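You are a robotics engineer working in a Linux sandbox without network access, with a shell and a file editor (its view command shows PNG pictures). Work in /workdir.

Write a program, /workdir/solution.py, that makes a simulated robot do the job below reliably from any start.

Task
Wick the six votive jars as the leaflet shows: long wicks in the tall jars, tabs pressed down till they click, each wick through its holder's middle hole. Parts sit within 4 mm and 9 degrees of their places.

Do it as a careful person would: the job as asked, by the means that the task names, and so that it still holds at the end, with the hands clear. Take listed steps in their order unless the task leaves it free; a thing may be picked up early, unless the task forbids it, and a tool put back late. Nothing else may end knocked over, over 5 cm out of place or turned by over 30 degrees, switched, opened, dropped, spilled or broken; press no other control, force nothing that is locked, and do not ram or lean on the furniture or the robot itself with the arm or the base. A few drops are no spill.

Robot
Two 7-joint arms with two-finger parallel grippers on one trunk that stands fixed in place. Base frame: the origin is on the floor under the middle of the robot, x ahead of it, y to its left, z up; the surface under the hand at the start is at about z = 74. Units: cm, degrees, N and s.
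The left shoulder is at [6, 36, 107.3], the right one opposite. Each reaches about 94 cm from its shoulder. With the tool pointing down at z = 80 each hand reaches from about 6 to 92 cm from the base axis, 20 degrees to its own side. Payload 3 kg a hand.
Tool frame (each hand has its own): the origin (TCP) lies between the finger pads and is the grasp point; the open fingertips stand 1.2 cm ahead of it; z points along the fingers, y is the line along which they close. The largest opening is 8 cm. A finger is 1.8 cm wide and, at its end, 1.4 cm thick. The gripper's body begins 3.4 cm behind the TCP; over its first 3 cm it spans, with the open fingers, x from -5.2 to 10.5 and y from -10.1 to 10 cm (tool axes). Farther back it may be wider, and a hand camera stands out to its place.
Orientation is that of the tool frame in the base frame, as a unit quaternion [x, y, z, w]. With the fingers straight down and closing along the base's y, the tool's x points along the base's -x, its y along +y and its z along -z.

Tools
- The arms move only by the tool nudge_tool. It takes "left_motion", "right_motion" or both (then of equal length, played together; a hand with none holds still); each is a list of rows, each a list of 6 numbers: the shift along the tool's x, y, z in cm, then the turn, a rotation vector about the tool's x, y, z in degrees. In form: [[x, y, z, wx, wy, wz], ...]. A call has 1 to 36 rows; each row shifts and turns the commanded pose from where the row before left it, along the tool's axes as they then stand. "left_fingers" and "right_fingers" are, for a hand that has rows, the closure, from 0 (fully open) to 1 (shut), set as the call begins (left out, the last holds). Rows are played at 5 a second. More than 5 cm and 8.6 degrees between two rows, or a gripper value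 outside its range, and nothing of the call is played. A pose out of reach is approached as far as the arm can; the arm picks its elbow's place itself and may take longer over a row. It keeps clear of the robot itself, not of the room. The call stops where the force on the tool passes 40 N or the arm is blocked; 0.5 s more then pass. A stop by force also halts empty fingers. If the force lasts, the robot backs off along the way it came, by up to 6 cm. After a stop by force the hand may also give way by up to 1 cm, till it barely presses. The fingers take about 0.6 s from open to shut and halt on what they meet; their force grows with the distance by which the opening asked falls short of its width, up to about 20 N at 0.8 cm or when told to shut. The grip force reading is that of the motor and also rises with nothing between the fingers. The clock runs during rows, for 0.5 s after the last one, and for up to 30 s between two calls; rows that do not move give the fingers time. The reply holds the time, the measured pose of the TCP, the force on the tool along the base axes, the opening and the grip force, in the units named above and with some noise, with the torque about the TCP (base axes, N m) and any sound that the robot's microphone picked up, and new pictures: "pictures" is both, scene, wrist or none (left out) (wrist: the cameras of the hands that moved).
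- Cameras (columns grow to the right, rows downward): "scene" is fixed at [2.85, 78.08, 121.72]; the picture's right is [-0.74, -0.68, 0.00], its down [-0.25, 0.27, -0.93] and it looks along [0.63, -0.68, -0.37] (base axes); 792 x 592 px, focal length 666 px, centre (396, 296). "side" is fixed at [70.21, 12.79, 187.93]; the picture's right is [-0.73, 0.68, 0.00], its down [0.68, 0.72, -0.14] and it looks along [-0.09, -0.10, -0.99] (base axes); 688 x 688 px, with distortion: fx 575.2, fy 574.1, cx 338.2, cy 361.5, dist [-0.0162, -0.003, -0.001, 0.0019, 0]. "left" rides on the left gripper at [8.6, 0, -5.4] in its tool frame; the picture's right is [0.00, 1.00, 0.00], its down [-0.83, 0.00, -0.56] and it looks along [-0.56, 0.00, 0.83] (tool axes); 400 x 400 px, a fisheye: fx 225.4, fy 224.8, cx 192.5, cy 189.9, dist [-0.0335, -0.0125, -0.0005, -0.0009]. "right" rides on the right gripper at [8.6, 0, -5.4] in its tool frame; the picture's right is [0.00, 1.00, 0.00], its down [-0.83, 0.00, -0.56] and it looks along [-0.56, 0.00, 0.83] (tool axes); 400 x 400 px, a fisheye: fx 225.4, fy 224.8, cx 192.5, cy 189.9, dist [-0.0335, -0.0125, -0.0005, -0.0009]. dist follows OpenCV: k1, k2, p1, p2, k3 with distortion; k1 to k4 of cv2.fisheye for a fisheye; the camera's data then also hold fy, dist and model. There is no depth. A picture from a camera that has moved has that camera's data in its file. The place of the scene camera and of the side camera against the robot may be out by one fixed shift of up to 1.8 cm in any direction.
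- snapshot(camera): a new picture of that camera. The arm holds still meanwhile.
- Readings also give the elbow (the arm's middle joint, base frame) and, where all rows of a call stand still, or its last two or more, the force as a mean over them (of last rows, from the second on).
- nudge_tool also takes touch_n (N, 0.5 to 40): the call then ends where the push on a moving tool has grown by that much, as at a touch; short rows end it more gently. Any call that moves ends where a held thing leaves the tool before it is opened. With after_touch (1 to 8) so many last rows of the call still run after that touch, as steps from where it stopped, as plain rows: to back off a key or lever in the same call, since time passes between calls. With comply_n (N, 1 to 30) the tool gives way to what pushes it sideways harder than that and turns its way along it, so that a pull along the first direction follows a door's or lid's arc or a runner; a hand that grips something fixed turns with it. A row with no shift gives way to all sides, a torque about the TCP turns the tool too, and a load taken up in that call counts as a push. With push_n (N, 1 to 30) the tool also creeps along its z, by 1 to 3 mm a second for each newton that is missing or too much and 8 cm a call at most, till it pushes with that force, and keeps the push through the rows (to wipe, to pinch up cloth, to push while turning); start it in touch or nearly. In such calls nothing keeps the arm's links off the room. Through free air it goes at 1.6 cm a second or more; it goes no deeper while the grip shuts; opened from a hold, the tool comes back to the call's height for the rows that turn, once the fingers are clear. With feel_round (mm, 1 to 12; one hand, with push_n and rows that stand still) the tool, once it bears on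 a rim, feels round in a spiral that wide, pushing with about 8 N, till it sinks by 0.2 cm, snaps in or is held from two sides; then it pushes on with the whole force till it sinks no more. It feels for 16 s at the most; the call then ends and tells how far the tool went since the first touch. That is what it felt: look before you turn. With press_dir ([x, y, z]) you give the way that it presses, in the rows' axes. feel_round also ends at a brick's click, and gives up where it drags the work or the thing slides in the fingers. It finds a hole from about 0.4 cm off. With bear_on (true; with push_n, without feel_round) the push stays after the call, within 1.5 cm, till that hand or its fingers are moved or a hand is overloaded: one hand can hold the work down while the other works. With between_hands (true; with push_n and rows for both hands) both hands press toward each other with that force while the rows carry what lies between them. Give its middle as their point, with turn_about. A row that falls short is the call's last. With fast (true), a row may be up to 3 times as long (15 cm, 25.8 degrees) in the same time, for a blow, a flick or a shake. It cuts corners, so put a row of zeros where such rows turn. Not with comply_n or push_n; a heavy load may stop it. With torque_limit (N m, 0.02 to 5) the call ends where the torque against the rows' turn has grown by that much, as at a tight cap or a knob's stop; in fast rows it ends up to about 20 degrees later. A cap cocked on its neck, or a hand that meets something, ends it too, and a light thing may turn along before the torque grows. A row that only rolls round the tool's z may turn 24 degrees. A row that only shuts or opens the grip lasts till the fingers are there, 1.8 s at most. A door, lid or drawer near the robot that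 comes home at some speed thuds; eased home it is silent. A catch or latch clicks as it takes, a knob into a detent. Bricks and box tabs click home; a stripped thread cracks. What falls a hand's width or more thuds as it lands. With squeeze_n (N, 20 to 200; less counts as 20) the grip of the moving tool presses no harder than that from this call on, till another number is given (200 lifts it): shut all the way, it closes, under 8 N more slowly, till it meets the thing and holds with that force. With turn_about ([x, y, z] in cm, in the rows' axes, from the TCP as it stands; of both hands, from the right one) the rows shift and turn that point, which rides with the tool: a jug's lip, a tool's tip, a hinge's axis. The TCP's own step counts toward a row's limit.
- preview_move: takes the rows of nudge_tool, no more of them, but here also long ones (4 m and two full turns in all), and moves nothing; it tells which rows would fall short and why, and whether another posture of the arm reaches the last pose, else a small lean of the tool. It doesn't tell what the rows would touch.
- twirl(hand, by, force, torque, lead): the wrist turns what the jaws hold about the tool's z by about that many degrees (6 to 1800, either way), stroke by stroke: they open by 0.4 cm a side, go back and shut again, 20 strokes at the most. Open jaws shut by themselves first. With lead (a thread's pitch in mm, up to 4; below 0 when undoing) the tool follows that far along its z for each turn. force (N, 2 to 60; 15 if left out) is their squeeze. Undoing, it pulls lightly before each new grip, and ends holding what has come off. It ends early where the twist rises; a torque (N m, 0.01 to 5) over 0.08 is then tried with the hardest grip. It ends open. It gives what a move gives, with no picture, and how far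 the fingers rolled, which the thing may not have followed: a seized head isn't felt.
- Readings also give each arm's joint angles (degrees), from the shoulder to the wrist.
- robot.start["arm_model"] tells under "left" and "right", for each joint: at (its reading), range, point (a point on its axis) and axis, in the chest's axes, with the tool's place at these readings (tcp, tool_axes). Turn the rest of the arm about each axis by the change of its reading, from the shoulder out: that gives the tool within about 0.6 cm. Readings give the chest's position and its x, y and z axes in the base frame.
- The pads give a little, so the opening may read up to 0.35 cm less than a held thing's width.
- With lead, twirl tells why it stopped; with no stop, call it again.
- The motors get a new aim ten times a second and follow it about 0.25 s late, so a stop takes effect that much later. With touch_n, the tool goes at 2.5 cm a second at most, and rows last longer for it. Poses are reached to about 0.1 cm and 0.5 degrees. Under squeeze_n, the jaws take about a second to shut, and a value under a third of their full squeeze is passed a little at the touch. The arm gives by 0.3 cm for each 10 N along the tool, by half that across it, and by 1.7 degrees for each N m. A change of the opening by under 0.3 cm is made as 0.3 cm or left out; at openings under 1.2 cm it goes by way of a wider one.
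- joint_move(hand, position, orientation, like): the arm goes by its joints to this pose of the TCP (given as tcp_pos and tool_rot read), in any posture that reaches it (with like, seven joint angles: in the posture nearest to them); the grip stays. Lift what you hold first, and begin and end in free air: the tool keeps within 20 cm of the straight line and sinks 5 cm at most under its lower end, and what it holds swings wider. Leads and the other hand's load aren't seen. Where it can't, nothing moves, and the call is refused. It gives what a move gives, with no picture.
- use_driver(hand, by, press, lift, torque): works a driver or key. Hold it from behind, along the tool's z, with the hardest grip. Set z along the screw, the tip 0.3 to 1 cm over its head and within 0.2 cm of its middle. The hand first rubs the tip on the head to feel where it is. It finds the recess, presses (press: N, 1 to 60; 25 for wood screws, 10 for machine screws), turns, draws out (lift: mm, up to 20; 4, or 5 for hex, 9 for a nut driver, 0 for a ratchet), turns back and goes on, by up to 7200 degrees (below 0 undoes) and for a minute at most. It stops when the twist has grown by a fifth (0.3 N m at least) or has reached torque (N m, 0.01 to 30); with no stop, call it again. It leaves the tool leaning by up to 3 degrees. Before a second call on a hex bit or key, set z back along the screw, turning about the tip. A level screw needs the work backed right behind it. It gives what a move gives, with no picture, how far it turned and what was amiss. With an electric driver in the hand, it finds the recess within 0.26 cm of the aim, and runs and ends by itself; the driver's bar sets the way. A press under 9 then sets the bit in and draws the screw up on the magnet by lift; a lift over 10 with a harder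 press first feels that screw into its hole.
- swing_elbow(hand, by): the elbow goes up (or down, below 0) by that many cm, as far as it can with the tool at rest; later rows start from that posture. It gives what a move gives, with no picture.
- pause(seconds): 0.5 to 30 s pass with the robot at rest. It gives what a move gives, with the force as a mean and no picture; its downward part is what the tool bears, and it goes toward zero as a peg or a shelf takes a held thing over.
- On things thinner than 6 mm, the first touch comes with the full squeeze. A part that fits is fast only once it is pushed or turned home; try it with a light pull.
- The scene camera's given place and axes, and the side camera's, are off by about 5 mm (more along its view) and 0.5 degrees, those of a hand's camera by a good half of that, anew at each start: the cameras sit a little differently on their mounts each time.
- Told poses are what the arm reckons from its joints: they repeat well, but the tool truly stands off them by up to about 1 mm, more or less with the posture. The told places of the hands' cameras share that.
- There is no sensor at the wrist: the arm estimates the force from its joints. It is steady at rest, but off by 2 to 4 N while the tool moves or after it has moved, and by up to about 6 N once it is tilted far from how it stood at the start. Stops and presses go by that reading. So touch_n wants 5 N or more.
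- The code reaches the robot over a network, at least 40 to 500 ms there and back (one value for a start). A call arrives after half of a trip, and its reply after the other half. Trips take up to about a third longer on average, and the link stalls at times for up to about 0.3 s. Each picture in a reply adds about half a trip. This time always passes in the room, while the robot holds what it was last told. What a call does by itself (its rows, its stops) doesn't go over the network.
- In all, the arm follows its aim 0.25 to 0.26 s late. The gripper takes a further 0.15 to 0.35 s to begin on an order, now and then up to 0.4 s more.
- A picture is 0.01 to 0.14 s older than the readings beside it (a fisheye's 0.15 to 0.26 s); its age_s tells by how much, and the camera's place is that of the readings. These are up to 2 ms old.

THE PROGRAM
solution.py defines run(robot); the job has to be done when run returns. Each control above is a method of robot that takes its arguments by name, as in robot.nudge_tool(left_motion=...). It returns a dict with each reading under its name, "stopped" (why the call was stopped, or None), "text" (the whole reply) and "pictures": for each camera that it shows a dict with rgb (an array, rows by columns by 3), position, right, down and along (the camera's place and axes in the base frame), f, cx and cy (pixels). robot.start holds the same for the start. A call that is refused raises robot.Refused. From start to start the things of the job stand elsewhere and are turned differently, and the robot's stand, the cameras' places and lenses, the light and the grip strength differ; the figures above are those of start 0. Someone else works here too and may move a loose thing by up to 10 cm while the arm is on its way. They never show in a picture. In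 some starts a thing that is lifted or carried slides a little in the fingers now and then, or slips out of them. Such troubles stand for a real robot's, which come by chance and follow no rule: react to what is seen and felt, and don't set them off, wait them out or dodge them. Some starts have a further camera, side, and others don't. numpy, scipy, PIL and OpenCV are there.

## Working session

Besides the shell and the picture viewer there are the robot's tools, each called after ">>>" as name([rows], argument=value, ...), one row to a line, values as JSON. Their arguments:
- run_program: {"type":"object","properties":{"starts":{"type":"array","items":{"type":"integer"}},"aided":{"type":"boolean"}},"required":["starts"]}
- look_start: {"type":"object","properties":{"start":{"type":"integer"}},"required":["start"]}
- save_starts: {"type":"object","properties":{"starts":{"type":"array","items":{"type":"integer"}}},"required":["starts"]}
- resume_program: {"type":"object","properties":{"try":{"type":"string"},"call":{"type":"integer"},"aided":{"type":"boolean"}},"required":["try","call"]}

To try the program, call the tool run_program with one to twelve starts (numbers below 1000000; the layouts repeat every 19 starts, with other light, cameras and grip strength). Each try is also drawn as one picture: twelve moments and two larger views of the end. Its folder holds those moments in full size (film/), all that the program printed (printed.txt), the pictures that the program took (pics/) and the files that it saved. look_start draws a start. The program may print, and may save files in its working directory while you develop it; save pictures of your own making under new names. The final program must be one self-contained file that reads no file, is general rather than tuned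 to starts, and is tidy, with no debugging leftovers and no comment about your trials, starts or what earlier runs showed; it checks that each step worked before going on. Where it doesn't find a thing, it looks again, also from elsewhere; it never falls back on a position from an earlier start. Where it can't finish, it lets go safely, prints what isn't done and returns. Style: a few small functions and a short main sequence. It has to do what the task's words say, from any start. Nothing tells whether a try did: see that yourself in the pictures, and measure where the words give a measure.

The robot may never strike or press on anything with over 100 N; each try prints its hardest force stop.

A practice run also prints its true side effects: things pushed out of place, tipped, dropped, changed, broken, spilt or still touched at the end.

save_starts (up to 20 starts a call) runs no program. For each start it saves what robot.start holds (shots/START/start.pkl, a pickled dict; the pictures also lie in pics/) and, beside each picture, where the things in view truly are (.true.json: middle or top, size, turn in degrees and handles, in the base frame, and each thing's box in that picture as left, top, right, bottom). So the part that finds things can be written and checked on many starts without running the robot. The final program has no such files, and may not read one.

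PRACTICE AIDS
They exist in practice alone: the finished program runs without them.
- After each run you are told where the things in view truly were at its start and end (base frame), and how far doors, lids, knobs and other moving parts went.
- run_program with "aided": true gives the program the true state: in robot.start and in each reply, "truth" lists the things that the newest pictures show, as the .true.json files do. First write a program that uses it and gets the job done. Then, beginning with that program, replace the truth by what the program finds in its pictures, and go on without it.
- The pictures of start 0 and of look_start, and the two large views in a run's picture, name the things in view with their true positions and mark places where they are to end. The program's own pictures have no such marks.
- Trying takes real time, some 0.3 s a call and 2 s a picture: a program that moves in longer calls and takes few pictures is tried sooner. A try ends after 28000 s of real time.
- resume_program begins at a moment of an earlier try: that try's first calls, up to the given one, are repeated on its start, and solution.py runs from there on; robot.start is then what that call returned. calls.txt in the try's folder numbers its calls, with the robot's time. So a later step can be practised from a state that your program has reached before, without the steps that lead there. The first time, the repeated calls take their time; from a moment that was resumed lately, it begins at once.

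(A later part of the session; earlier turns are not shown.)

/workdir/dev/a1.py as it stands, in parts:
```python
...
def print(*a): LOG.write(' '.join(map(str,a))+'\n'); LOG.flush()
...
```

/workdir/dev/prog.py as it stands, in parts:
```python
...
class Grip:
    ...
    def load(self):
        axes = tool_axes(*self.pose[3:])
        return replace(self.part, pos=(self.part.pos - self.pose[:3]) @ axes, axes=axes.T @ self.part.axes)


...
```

```bash
cd /workdir; grep -n -v -E "preview short" runs/009_start8/log.txt | cut -c1-250 | sed -n '76,175p' | grep -v -E "<holder|load <"
```

```text
76: 177.4 #81    shot 25 left [ 71.82  61.18  95.29  20.94 -18.  ] search/look_at
77: 182.6 #83    shot 26 left [ 67.49  66.15  94.12 -39.06   0.  ] search/look_at
78: 190.6 #85    shot 27 left [71.91 54.6  93.97 80.94  0.  ] search/look_at
79: 190.6 #85    likeliest 
80:        <tall jar [72.99 51.96 77.9 ] y0 l0 s0.55 | err [-0.11  0.06 -0.  ]> 
81:        <tall jar [76.75 46.61 76.9 ] y-67 l90 s0.22 | err [ 3.65 -5.29 -1.  ] tilt0> 
82:        <tall jar [74.51 49.02 76.9 ] y-69 l90 s0.20 | err [ 1.41 -2.88 -1.  ] tilt0>
83: 209.9 #87    shot 28 left [ 73.14  51.31  90.88 103.4  -10.  ] search/examine/look_at
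84: 216.3 #89    shot 29 left [ 72.34  51.81  89.46  13.4  -10.  ] search/examine/look_at
85: 222.8 #91    shot 30 left [ 72.83  52.61  89.34 -76.6  -10.  ] search/examine/look_at
86: 222.8 #91    likeliest 
87:        <tall jar [72.99 51.92 77.9 ] y0 l0 s0.74 | err [-0.11  0.02 -0.  ]>
88: 222.8 #91 SEARCHED True <tall jar [72.99 51.92 77.9 ] y0 l0 s0.74 | err [-0.11  0.02 -0.  ]>
89: 222.8 #92 PICK left <tall jar [72.99 51.92 77.9 ] y0 l0 s0.74 | err [-0.11  0.02 -0.  ]> (0, 0, -0.8) [72.99 51.92 81.   15.    0.  ] gap 8.0 cost 0.0
90: 230.2 #94    shot 31 left [72.99 51.92 86.29 15.    0.  ] pick
91: 230.2 #94    confirm <tall jar [72.99 51.92 77.9 ] y0 l0 s0.74 | err [-0.11  0.02 -0.  ]> -> <tall jar [73.01 51.91 77.9 ] y0 l0 s0.74 | err [-0.09  0.01 -0.  ]>
92: 232.6 #96    lower left -0.1 [-0.5  1.7  1.7] 
93: 234.4 #97    got 5.78 <tall jar [73.01 51.94 77.9 ] y0 l0 s0.74 | err [-0.09  0.04  0.  ]>
94: 238.9 #100    shot 32 left [60.79 31.26 85.12  0.   -0.45] seat_jar
96: 242.5 #103    lower left 0.0 [0.  1.9 1.9] <tall jar [60.82 31.22 78.9 ] y-15 l0 s0.74 | err [-0.08  0.02  0.  ]>
97: 247.1 #107    shot 33 left [60.75 31.23 86.92  0.11 -0.23] seat_jar/release
98: 247.1 #107    confirm <tall jar [60.85 31.25 78.9 ] y0 l0 s0.00 | err [-0.05  0.05 -0.  ]> -> <tall jar [60.75 31.25 78.9 ] y0 l0 s0.60 | err [-0.15  0.05 -0.  ]>
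99: 247.1 #107 DONE seat_jar <tall jar [60.75 31.25 78.9 ] y0 l0 s0.60 | err [-0.15  0.05 -0.  ]>
100: 247.1 #108 PICK left <short jar [40.32 42.48 76.7 ] y0 l0 s0.57 | err [-0.38 -0.02  0.  ]> (0, 0, -0.8) [40.32 42.48 78.6  15.    0.  ] gap 8.0 cost 0.0
101: 251.9 #110    shot 34 left [40.32 42.48 84.02 15.    0.  ] pick
102: 251.9 #110    confirm <short jar [40.32 42.48 76.7 ] y0 l0 s0.57 | err [-0.38 -0.02  0.  ]> -> <short jar [40.55 42.57 76.7 ] y0 l0 s0.74 | err [-0.15  0.07  0.  ]>
103: 255.7 #113    lower left 0.01 [-0.2  0.9  1.4] 
104: 257.7 #114    got 5.66 <short jar [40.55 42.57 76.7 ] y-0 l0 s0.74 | err [-0.15 -0.03  0.  ]>
105: 263.1 #117    shot 35 left [ 50.24  11.58  82.83 -30.     0.26] seat_jar
107: 267.2 #121    lower left 0.78 [-0.5  0.9  0.9] <short jar [50.22 11.59 78.48] y-45 l0 s0.74 | err [-0.08  0.09 -0.02]>
108: 284.9 #122    !! ['the left tool went since the first touch: [-0.51, 0.15, 0.02]'] None
109: 284.9 #122    pushed (8,) {'feel_round': 6} [49.75 11.73 79.65] 
110: 290.6 #126    shot 36 left [ 49.75  11.73  84.65 -26.13   1.28] seat_jar/release
111: 290.6 #126    confirm <short jar [50.23 11.57 77.7 ] y0 l0 s0.00 | err [ 0.33 -0.03  0.  ]> -> <short jar [49.81 11.64 77.7 ] y0 l0 s0.71 | err [-0.09  0.04  0.  ]>
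112: 290.6 #126 DONE seat_jar <short jar [49.81 11.64 77.7 ] y0 l0 s0.71 | err [-0.09  0.04  0.  ]>
113: 290.6 #127 PICK left <short jar [50.6  57.88 76.7 ] y0 l0 s0.53 | err [-0.3   0.08  0.  ]> (0, 0, -0.8) [50.6  57.88 78.6  30.    0.  ] gap 8.0 cost 0.0
114: 296.6 #129    shot 37 left [50.6  57.88 83.67 30.    0.  ] pick
115: 296.6 #129    confirm <short jar [50.6  57.88 76.7 ] y0 l0 s0.53 | err [-0.3   0.08  0.  ]> -> <short jar [50.8  57.87 76.7 ] y0 l0 s0.73 | err [-0.1   0.07  0.  ]>
116: 299.9 #132    lower left 0.02 [-0.9  1.4  1.1] 
117: 301.7 #133    got 5.66 <short jar [50.83 57.83 76.7 ] y0 l0 s0.73 | err [-0.07 -0.07 -0.  ]>
118: 307.3 #136    shot 38 left [ 50.57  21.56  82.8  -15.    -0.22] seat_jar
120: 311.3 #140    lower left 0.72 [-0.3  1.9 -0.1] <short jar [50.43 21.54 78.42] y-45 l0 s0.73 | err [-0.07  0.04  0.02]>
121: 328.9 #141    !! ['the left tool went since the first touch: [-0.6, 0.04, 0.01]'] None
122: 328.9 #141    pushed (8,) {'feel_round': 6} [49.87 21.58 79.59] 
123: 334.4 #145    shot 39 left [ 49.87  21.58  84.59 -13.44   0.  ] seat_jar/release
124: 334.4 #145    confirm <short jar [50.54 21.56 77.7 ] y0 l0 s0.00 | err [0.64 0.06 0.  ]> -> <short jar [49.85 21.55 77.7 ] y0 l0 s0.69 | err [-0.05  0.05  0.  ]>
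125: 334.4 #145 SETBACK a jar isn't seated in its pocket
126: 334.4 #145 SEARCH short jar [50.54 21.56 77.7 ] [([49.9, 21.5, 77.7], 21.0, 0), ([49.7, 11.5, 77.7], 8.0, 0), ([40.3, 58.1, 76.7], 174.0, 0)]
127: 341.2 #150    shot 40 left [ 53.11  20.73  95.15 -17.96 -30.  ] search/look_at
128: 346.4 #152    shot 41 left [ 49.05  28.54  94.1  -77.96   0.  ] search/look_at
129: 354.4 #154    shot 42 left [45.24 16.78 93.97 42.04  0.  ] search/look_at
130: 354.4 #154    likeliest 
131:        <short jar [46.8   6.64 79.1 ] y-67 l90 s0.30 | err [-2.9  -4.86  1.4 ] tilt0> 
132:        <short jar [64.07 20.9  85.7 ] y70 l90 s0.27 | err [14.17 -0.6   8.  ] tilt0> 
133:        <short jar [63.12 11.66 85.7 ] y-62 l90 s0.27 | err [13.42  0.16  8.  ] tilt0>
134: 373.4 #156    shot 43 left [ 46.41   6.1   91.39  54.26 -10.  ] search/examine/look_at
135: 379.9 #158    shot 44 left [ 46.26   7.03  90.6  -35.74 -10.  ] search/examine/look_at
136: 386.3 #160    shot 45 left [  47.19    7.18   90.54 -125.74  -10.  ] search/examine/look_at
137: 386.3 #160    likeliest 
138:        <short jar [46.73  6.84 79.1 ] y-72 l90 s0.23 | err [-2.97 -4.66  1.4 ] tilt0>
139: 386.3 #160 SEARCHED True <short jar [46.73  6.84 79.1 ] y-72 l90 s0.23 | err [-2.97 -4.66  1.4 ] tilt0>
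140: 386.3 #161 PICK left <short jar [39.92 57.95 76.7 ] y0 l0 s0.51 | err [-0.38 -0.15  0.  ]> (0, 0, -0.8) [39.92 57.95 78.6  30.    0.  ] gap 8.0 cost 0.0
141: 398.7 #164    shot 46 left [39.92 57.95 83.96 30.    0.  ] pick
142: 398.7 #164    confirm <short jar [39.92 57.95 76.7 ] y0 l0 s0.51 | err [-0.38 -0.15  0.  ]> -> <short jar [40.22 58.11 76.7 ] y0 l0 s0.73 | err [-0.08  0.01  0.  ]>
143: 401.9 #167    lower left -0.02 [1.2 1.5 0.9] 
144: 403.8 #168    got 5.7 <short jar [40.22 58.11 76.7 ] y0 l0 s0.73 | err [-0.08 -0.09  0.  ]>
145: 409.5 #171    shot 47 left [ 50.61  21.56  82.8  -15.    -0.08] seat_jar
147: 412.3 #174    lower left 2.19 [-0.7  6.2  2.9] <short jar [50.55 21.85 79.89] y-45 l1 s0.69 | err [-0.05 -0.05 -0.01] tilt1>
148: 429.3 #175    !! ['the left tool went since the first touch: [-0.59, 0.48, -0.14]'] None
149: 429.3 #175    pushed (8,) {'feel_round': 6} [50.12 22.37 81.57] 
150: 434.8 #179    shot 48 left [ 50.12  22.37  86.57 -11.1    4.88] seat_jar/release
151: 434.8 #179    confirm <short jar [50.54 21.56 77.7 ] y0 l0 s0.00 | err [ 0.54 -0.64 -1.2 ]> -> <short jar [50.63 22.17 77.7 ] y0 l0 s0.25 | err [ 0.63 -0.03 -1.2 ]>
152: 434.8 #179 SETBACK a jar isn't seated in its pocket
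153: 434.8 #179 SEARCH short jar [50.54 21.56 77.7 ] [([51.1, 16.3, 77.7], 27.0, 0), ([51.3, 6.4, 77.7], 10.0, 0), ([50.0, 22.2, 78.9], 134.0, 0)]
154: 441.0 #184    shot 49 left [ 53.11  20.73  95.15 -17.96 -30.  ] search/look_at
155: 446.2 #186    shot 50 left [ 49.05  28.54  94.1  -77.96   0.  ] search/look_at
156: 454.2 #188    shot 51 left [45.24 16.78 93.97 42.04  0.  ] search/look_at
157: 454.2 #188    likeliest 
158:        <short jar [49.89 22.21 78.9 ] y0 l0 s0.48 | err [-0.11  0.01  0.  ]> 
159:        <short jar [63.52 11.39 85.17] y-97 l82 s0.31 | err [12.22  4.99  7.47] tilt0> 
160:        <short jar [63.71 21.05 85.7 ] y70 l90 s0.29 | err [13.71 -1.15  6.8 ] tilt0>
161: 468.5 #190    shot 52 left [ 49.69  21.57  91.24  72.55 -10.  ] search/examine/look_at
162: 474.8 #192    shot 53 left [ 49.25  22.41  90.41 -17.45 -10.  ] search/examine/look_at
163: 481.1 #194    shot 54 left [  50.09   22.84   90.34 -107.45  -10.  ] search/examine/look_at
164: 481.1 #194    likeliest 
165:        <short jar [49.92 22.24 78.9 ] y0 l0 s0.62 | err [-0.08  0.04  0.  ]>
166: 481.1 #194 SEARCHED True <short jar [49.92 22.24 78.9 ] y0 l0 s0.62 | err [-0.08  0.04  0.  ]>
167: 481.1 #195 PICK left <short jar [49.92 22.24 78.9 ] y0 l0 s0.62 | err [-0.08  0.04  0.  ]> (0, 0, -0.8) [ 49.92  22.24  80.8  -15.     0.  ] gap 8.0 cost 0.0
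168: 489.2 #197    shot 55 left [ 49.92  22.24  86.18 -15.     0.  ] pick
169: 489.2 #197    confirm <short jar [49.92 22.24 78.9 ] y0 l0 s0.62 | err [-0.08  0.04  0.  ]> -> <short jar [49.94 22.26 78.9 ] y0 l0 s0.66 | err [-0.06  0.06  0.  ]>
170: 493.6 #201    lower left 0.87 [0.1 1.5 2.4] 
171: 493.6 #201 SETBACK the fingers didn't get hold of a short jar
172: 493.6 #201 SEARCH short jar [49.94 22.26 78.9 ] [([51.1, 16.3, 77.7], 28.0, 0), ([51.3, 6.4, 77.7], 10.0, 0), ([50.0, 22.2, 78.9], 134.0, 0)]
173: 500.4 #206    shot 56 left [ 52.51  21.46  95.15 -17.36 -30.  ] search/look_at
174: 505.6 #208    shot 57 left [ 48.38  29.23  94.1  -77.36   0.  ] search/look_at
175: 513.6 #210    shot 58 left [44.69 17.43 93.97 42.64  0.  ] search/look_at
```

```bash
cd /workdir; for s in 3 11 9 12; do echo "== $s"; grep -E "PICK|preview|SETB|SEARCH|SETDOWN" runs/009_start$s/log.txt | awk '{k=($3=="preview")?"prev":"x" NR; if(k!=p){ if(n>1) print "   x" n; print; n=0}; n++; p=k} END{print "   x" n}' | cut -c1-200 | tail -14; done; tail -5 runs/009_start7/calls.txt | cut -c1-600;  tail -5 runs/009_start5/calls.txt | cut -c1-400
```

```text
== 3
 456.3 #412 PICK right <short wick [ 83.99 -23.06  78.55] y0 l0 s0.66> (0, 0, -0.7) [ 83.74 -23.12  82.19  15.    30.  ] gap 2.41 cost 1.9
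 470.6 #419 SETBACK a part slipped out of the fingers
 470.6 #419 SEARCH short wick [ 84.53 -23.02  81.47] []
 517.6 #434 SEARCHED True <short wick [ 83.94 -23.09  78.86] y0 l1 s0.61>
 517.6 #435 PICK right <short wick [ 83.94 -23.09  78.86] y0 l1 s0.61> (0, 0, -0.7) [ 83.66 -23.15  82.5   15.    30.  ] gap 2.41 cost 1.9
 550.3 #452 PICK right <holder [57.46 -0.95 76.45] y-169 l0 s0.00 | err [-0.14 -0.05 -0.05] dy-0> (0, 0, -0.1) [57.29 -0.98 77.84 10.94 10.  ] gap 2.6 cost 2.4
 578.6 #471    preview short
   x22
 578.6 #493 PICK right <holder [58.28 -5.17 76.45] y-169 l0 s0.00 | err [-0.12 -0.07 -0.05] dy-0> (0, 0, -0.1) [58.27 -5.17 77.99 10.94 30.  ] gap 2.6 cost 2.2
 612.7 #512    preview short
   x9960
 612.7 #10472 PICK right <holder [59.1  -9.39 76.45] y-169 l0 s0.00 | err [-0.1   0.01 -0.05] dy-0> (0, 0, -0.1) [58.92 -9.42 77.84 10.94 10.  ] gap 2.6 cost 0.9
2300.3 #10491    preview short
   x7432
== 11
 448.3 #219 PICK right <short wick [ 67.36 -22.5   78.55] y0 l0 s0.66> (0, 0, -0.7) [ 67.36 -22.5   81.9   15.     0.  ] gap 2.41 cost 0.0
 478.1 #236 PICK right <short wick [ 66.61 -26.44  78.55] y0 l0 s0.64> (0, 0, -0.7) [ 66.36 -26.51  82.14  15.    20.  ] gap 2.41 cost 1.3
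 509.2 #253 PICK right <holder [50.94 -1.72 76.45] y177 l0 s0.00 | err [-0.16  0.08 -0.05] dy-0> (0, 0, -0.1) [50.76 -1.71 77.84 -3.36 10.  ] gap 2.6 cost 2.5
 540.0 #272    preview short
   x6
 540.0 #278 PICK right <holder [50.69 -6.01 76.45] y177 l0 s0.00 | err [-0.21 -0.01 -0.05] dy-0> (0, 0, -0.1) [50.74 -6.02 77.93 -3.36 20.  ] gap 2.6 cost 1.8
 574.9 #297    preview short
   x11564
 574.9 #11861 PICK right <holder [ 50.43 -10.31  76.45] y177 l0 s0.00 | err [-0.17 -0.01 -0.05] dy-0> (0, 0, -0.1) [ 50.43 -10.31  77.7   -3.36   0.  ] gap 2.6 cost 0.5
3750.9 #11880 PICK right <holder [ 50.18 -14.6   76.45] y177 l0 s0.00 | err [-0.12  0.   -0.05] dy-0> (0, 0, -0.1) [ 50.18 -14.6   77.7   -3.36   0.  ] gap 2.6 cost 0.4
3781.7 #11899    preview short
   x22
3781.7 #11921 PICK right <holder [ 49.93 -18.89  76.45] y177 l0 s0.00 | err [-0.17  0.01 -0.05] dy-0> (0, 0, -0.1) [ 49.92 -18.89  77.99  -3.36  30.  ] gap 2.6 cost 2.3
   x1
== 9
 279.4 #153 PICK left <long wick [68.78  4.25 79.75] y0 l0 s0.73 | err [0.08 0.05 0.05]> (0, 0, -0.7) [ 68.78   4.25  84.3  -30.     0.  ] gap 2.41 cost 0.0
 306.7 #171 PICK left <long wick [69.91  0.38 79.75] y0 l0 s0.66 | err [ 0.01 -0.02  0.05]> (0, 0, -0.7) [ 69.91   0.38  84.3  -30.     0.  ] gap 2.41 cost 0.0
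 330.0 #188 PICK left <long wick [71.02 -3.49 79.75] y0 l0 s0.69 | err [0.02 0.01 0.05]> (0, 0, -0.7) [ 71.02  -3.49  84.3  -30.     0.  ] gap 2.41 cost 0.0
 354.0 #205    preview short
   x9
 354.0 #223 PICK left <short wick [72.22 -7.3  78.55] y0 l0 s0.65> (0, 0, -0.7) [ 72.1   -7.24  82.04 -30.    10.  ] gap 2.41 cost 0.7
 380.8 #240 PICK left <short wick [ 73.38 -11.18  78.55] y0 l0 s0.67> (0, 0, -0.7) [ 73.16 -11.05  82.14 -30.    20.  ] gap 2.41 cost 1.3
 409.8 #257 PICK left <short wick [ 74.56 -14.99  78.55] y0 l0 s0.64> (0, 0, -0.7) [ 74.34 -14.86  82.19 -30.    30.  ] gap 2.41 cost 1.9
 446.2 #280 PICK left <holder [48.78 -2.04 76.45] y-153 l0 s0.00 | err [ 0.08 -0.04 -0.05] dy0> (0, 0, -0.1) [48.78 -2.04 77.7  27.04  0.  ] gap 2.6 cost 0.9
 477.2 #300 PICK left <holder [50.74 -5.87 76.45] y-153 l0 s0.00 | err [ 0.04 -0.07 -0.05] dy0> (0, 0, -0.1) [50.74 -5.87 77.7  27.04  0.  ] gap 2.6 cost 0.9
 509.1 #319 PICK left <holder [52.69 -9.7  76.45] y-153 l0 s0.00 | err [ 0.09  0.   -0.05] dy0> (0, 0, -0.1) [52.69 -9.7  77.7  27.04  0.  ] gap 2.6 cost 0.9
 539.7 #336 PICK left <holder [ 54.65 -13.53  76.45] y-153 l0 s0.00 | err [ 0.05 -0.03 -0.05] dy0> (0, 0, -0.1) [ 54.65 -13.53  77.7   27.04   0.  ] gap 2.6 cost 0.9
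 570.9 #451 PICK left <holder [ 56.6  -17.36  76.45] y-153 l0 s0.00 | err [ 0.1  -0.06 -0.05] dy0> (0, 0, -0.1) [ 56.6  -17.36  77.7   27.04   0.  ] gap 2.6 cost 0.9
   x1
== 12
 239.9 #127 PICK left <short jar [51.4  77.05 76.7 ] y0 l0 s0.56 | err [-0.3  -0.45  0.  ]> (0, 0, -0.8) [51.4  77.05 78.6  45.    0.  ] gap 8.0 cost 0.0
 264.9 #143 PICK left <long wick [74.71  5.99 79.75] y0 l0 s0.71 | err [ 0.01 -0.01  0.05]> (0, 0, -0.7) [ 74.71   5.99  84.3  -15.     0.  ] gap 2.41 cost 0.1
 290.1 #161 PICK left <long wick [74.46  2.04 79.75] y0 l0 s0.68 | err [0.06 0.04 0.05]> (0, 0, -0.7) [ 74.46   2.04  84.3  -30.     0.  ] gap 2.41 cost 0.0
 313.5 #178 PICK left <long wick [74.14 -1.99 79.75] y0 l0 s0.72 | err [0.04 0.01 0.05]> (0, 0, -0.7) [ 74.14  -1.99  84.3  -30.     0.  ] gap 2.41 cost 1.1
 336.5 #195 PICK left <short wick [73.87 -6.01 78.55] y0 l0 s0.66> (0, 0, -0.7) [ 73.75  -5.94  82.04 -30.    10.  ] gap 2.41 cost 0.6
 362.3 #212 PICK left <short wick [ 73.54 -10.    78.55] y0 l0 s0.65> (0, 0, -0.7) [ 73.31  -9.87  82.14 -30.    20.  ] gap 2.41 cost 1.3
 389.4 #229 PICK left <short wick [ 73.3  -14.01  78.55] y0 l0 s0.69> (0, 0, -0.7) [ 73.07 -13.88  82.14 -30.    20.  ] gap 2.41 cost 1.8
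 418.3 #247 PICK left <holder [58.81  7.17 76.45] y163 l0 s0.00 | err [ 0.11 -0.03 -0.05] dy0> (0, 0, -0.1) [ 58.81   7.17  77.7  -16.69   0.  ] gap 2.6 cost 0.4
 446.0 #266 PICK left <holder [57.58  3.06 76.45] y163 l0 s0.00 | err [ 0.08 -0.04 -0.05] dy0> (0, 0, -0.1) [ 57.58   3.06  77.7  -16.69   0.  ] gap 2.6 cost 0.3
 474.9 #285 PICK left <holder [56.34 -1.06 76.45] y163 l0 s0.00 | err [ 0.14  0.04 -0.05] dy0> (0, 0, -0.1) [ 56.34  -1.06  77.7  -16.69   0.  ] gap 2.6 cost 0.3
 502.4 #347    preview short
   x6
 502.4 #591 PICK left <holder [55.11 -5.18 76.45] y163 l0 s0.00 | err [ 0.11  0.02 -0.05] dy0> (0, 0, -0.1) [ 55.11  -5.18  77.7  -16.69   0.  ] gap 2.6 cost 0.4
   x1
17 36.3 s nudge_tool
18 39.6 s nudge_tool
19 40.8 s nudge_tool
20 45.7 s nudge_tool
21 50.1 s nudge_tool
418 642.4 s nudge_tool
419 644.0 s nudge_tool
420 645.4 s nudge_tool
421 653.3 s nudge_tool
422 657.5 s nudge_tool
```

```bash
cd /workdir; cut -c1-500 runs/007_start0/printed.txt | head -20; python - <<'E'
import pickle
p=pickle.load(open('/workdir/shots/0/start.pkl','rb'))
import numpy as np
for k in ('left','right'):
    m=p['arm_model'][k]
    for a,b in m.items(): print(k,a,b)
E
grep -B6 -A3 "SETBACK" runs/009_start6/log.txt | cut -c1-260; grep -A24 "SETBACK a long" runs/009_start4/log.txt | cut -c1-200
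```

```text
{'stopped': None, 'text': 'left hand would fall short: row 2, 3, 4 (row 2: the arm is stretched; short by 25.2 cm and 0.0 degrees; another posture of the arm reaches the last pose)', 'left hand would fall short': 'row 2, 3, 4 (row 2: the arm is stretched; short by 25.2 cm and 0.0 degrees; another posture of the arm reaches the last pose)', 'truth': [{'name': 'pouring board', 'centre': [61.1, 7.4, 75.1], 'size': [30.0, 20.0, 2.2], 'yaw': 8.0, 'tilt': 0, 'foot_top_z': [74.0, 76.2]}, {'name': 'tall
every row is in reach
clock: 3.1
left_tcp_pos: [80.67, 13.38, 106.03]
left_tool_rot: [0.0, 1.0, 0.0, 0.0]
left_wrist_force: [-2.4, 1.0, 1.5]
left_ft_torque: [-0.18, -0.41, 0.18]
left_gripper_width: 8.0
left_finger_force: 0.0
left_joint angles: [16.4, 57.1, 1.3, 31.5, -1.1, 91.4, 17.1]
left_elbow: [35.71, 27.1, 117.5]
left hand out of reach, approached as far as the arm can: row 4 (row 4: the arm is stretched; short by 3.4 cm and 0.0 degrees)
right_tcp_pos: [45.78, -38.71, 103.01]
right_tool_rot: [0.001, 1.0, 0.001, 0.001]
right_wrist_force: [-0.3, 0.7, 0.2]
right_ft_torque: [-0.07, 0.04, 0.0]
right_gripper_width: 8.0
right_finger_force: 0.0
right_joint angles: [-5.9, -23.2, 1.9, 149.3, 1.0, 53.8, -4.6]
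right_elbow: [1.2, -35.2, 139.6]
left at [18.03, 20.29, 2.32, 92.63, -0.88, 67.07, 20.56]
left range [[-164.0, 164.0], [-99.0, 99.0], [-164.0, 164.0], [6.0, 174.0], [-164.0, 164.0], [-33.0, 179.0], [-209.0, 119.0]]
left point [[6.0, 36.0, 0.0], [6.0, 36.0, 0.0], [16.42, 32.61, 29.64], [23.67, 29.9, 26.78], [59.84, 16.48, 19.44], [59.84, 16.48, 19.44], [68.09, 13.39, 8.74]]
left axis [[0.0, 0.0, -1.0], [0.3095, 0.9509, 0.0], [-0.3297, 0.1073, -0.938], [0.3453, 0.9384, -0.014], [-0.8626, 0.3232, 0.3891], [0.3509, 0.9364, 0.0001], [-0.0005, 0.0001, 1.0]]
left slides [False, False, False, False, False, False, False]
left tcp [68.09, 13.39, -1.26]
left tool_axes [[-1.0, -0.0002, -0.0005], [-0.0002, 1.0, -0.0001], [0.0005, -0.0001, -1.0]]
right at [-5.87, -23.25, 1.89, 149.28, 1.03, 53.84, -4.59]
right range [[-164.0, 164.0], [-99.0, 99.0], [-164.0, 164.0], [6.0, 174.0], [-164.0, 164.0], [-33.0, 179.0], [-209.0, 119.0]]
right point [[6.0, -36.0, 0.0], [6.0, -36.0, 0.0], [-6.41, -34.72, 29.03], [1.16, -35.23, 32.29], [36.95, -38.02, 16.37], [36.95, -38.02, 16.37], [45.75, -38.74, 5.69]]
right axis [[0.0, 0.0, 1.0], [0.1023, 0.9948, 0.0], [-0.3927, 0.0404, 0.9188], [0.0721, 0.9973, -0.013], [0.8059, -0.0659, -0.5883], [0.0827, 0.9966, 0.0016], [0.0023, 0.0014, -1.0]]
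right slides [False, False, False, False, False, False, False]
right tcp [45.77, -38.72, -4.31]
right tool_axes [[-1.0, 0.0027, -0.0023], [0.0027, 1.0, 0.0014], [0.0023, 0.0014, -1.0]]
 194.1 #93 DONE seat_jar <tall jar [57.46 22.77 78.9 ] y0 l0 s0.65 | err [-0.24  0.07 -0.  ]>
 194.1 #94 PICK left <short jar [33.26 26.26 76.7 ] y0 l0 s0.63 | err [-0.64 -0.04  0.  ]> (0, 0, -0.8) [ 33.26  26.26  78.6  -15.     0.  ] gap 8.0 cost 0.1
 199.2 #96    shot 27 left [ 33.26  26.26  84.   -15.     0.  ] pick
 199.2 #96    confirm <short jar [33.26 26.26 76.7 ] y0 l0 s0.63 | err [-0.64 -0.04  0.  ]> -> <short jar [33.68 26.3  76.7 ] y0 l0 s0.77 | err [-0.22 -0.    0.  ]>
 203.6 #100    !! ['stops so far: 1'] stopped in row 2 (left hand): the arm was blocked (arm near the robot's body); the commanded pose is now the measured one
 203.6 #100    lower left 1.88 [-0.8  0.7  0.4] 
 203.6 #100 SETBACK the fingers didn't get hold of a short jar
 203.6 #100 SEARCH short jar [33.68 26.3  76.7 ] [([40.4, 46.8, 76.7], -60.0, 0), ([33.9, 26.3, 76.7], -107.0, 0), ([48.9, 57.5, 76.7], -138.0, 0)]
 206.1 #101    !! ['stops so far: 1'] None
 206.9 #102    !! ['stops so far: 1'] None
 350.9 #185 SETBACK a long wick isn't where it was
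 350.9 #185 SEARCH long wick [ 78.87 -19.73  79.75] [([65.5, -0.3, 80.5], 102.0, 0), ([68.8, 9.1, 80.5], 101.0, 0), ([78.8, -19.8, 79.7], 89.0, 0)]
 356.5 #190    shot 43 right [ 73.76 -20.87  94.6   12.59  -6.  ] search/look_at
 361.7 #192    shot 44 right [ 74.04 -14.48  94.04 -47.41   0.  ] search/look_at
 369.7 #194    shot 45 right [ 76.74 -26.54  93.96  72.59   0.  ] search/look_at
 369.7 #194    likeliest 
        <long wick [ 78.67 -31.75  80.75] y0 l0 s0.50 | err [ -0.13 -11.95   1.05]> 
        <long wick [ 78.74 -27.77  80.7 ] y0 l0 s0.48 | err [-0.06 -7.97  1.  ]> 
        <long wick [ 78.85 -19.75  80.75] y0 l0 s0.48 | err [0.05 0.05 1.05]>
 381.3 #196    shot 46 right [ 78.71 -32.41  92.77  93.35 -10.  ] search/examine/look_at
 387.7 #198    shot 47 right [ 78.   -31.79  92.23   3.35 -10.  ] search/examine/look_at
 394.2 #200    shot 48 right [ 78.63 -31.08  92.18 -86.65 -10.  ] search/examine/look_at
 394.2 #200    likeliest
 406.1 #203    shot 49 right [ 78.81 -28.43  92.13  96.46 -10.  ] search/examine/look_at
 412.6 #205    shot 50 right [ 78.08 -27.85  92.13   6.46 -10.  ] search/examine/look_at
 419.0 #207    shot 51 right [ 78.66 -27.11  92.13 -83.54 -10.  ] search/examine/look_at
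 419.0 #207    likeliest
 427.3 #210    shot 52 right [ 68.78 -12.46  95.29  20.56 -18.  ] search/look_at
 432.5 #212    shot 53 right [ 64.49  -7.47  94.12 -39.44   0.  ] search/look_at
 440.6 #214    shot 54 right [ 68.83 -19.04  93.97  80.56   0.  ] search/look_at
 440.6 #214    likeliest 
        <long wick [ 78.88 -19.75  80.75] y0 l0 s0.54 | err [0.08 0.05 1.05]> 
        <long wick [65.92  1.15 77.28] y-99 l86 s0.38 | err [ 0.42  1.45 -3.22] tilt0> 
        <long wick [ 82.1  -17.47  77.71] y0 l2 s0.37 | err [ 3.3   2.33 -1.99] tilt0>
 452.5 #216    shot 55 right [ 79.03 -20.4   92.69 102.57 -10.  ] search/examine/look_at
```

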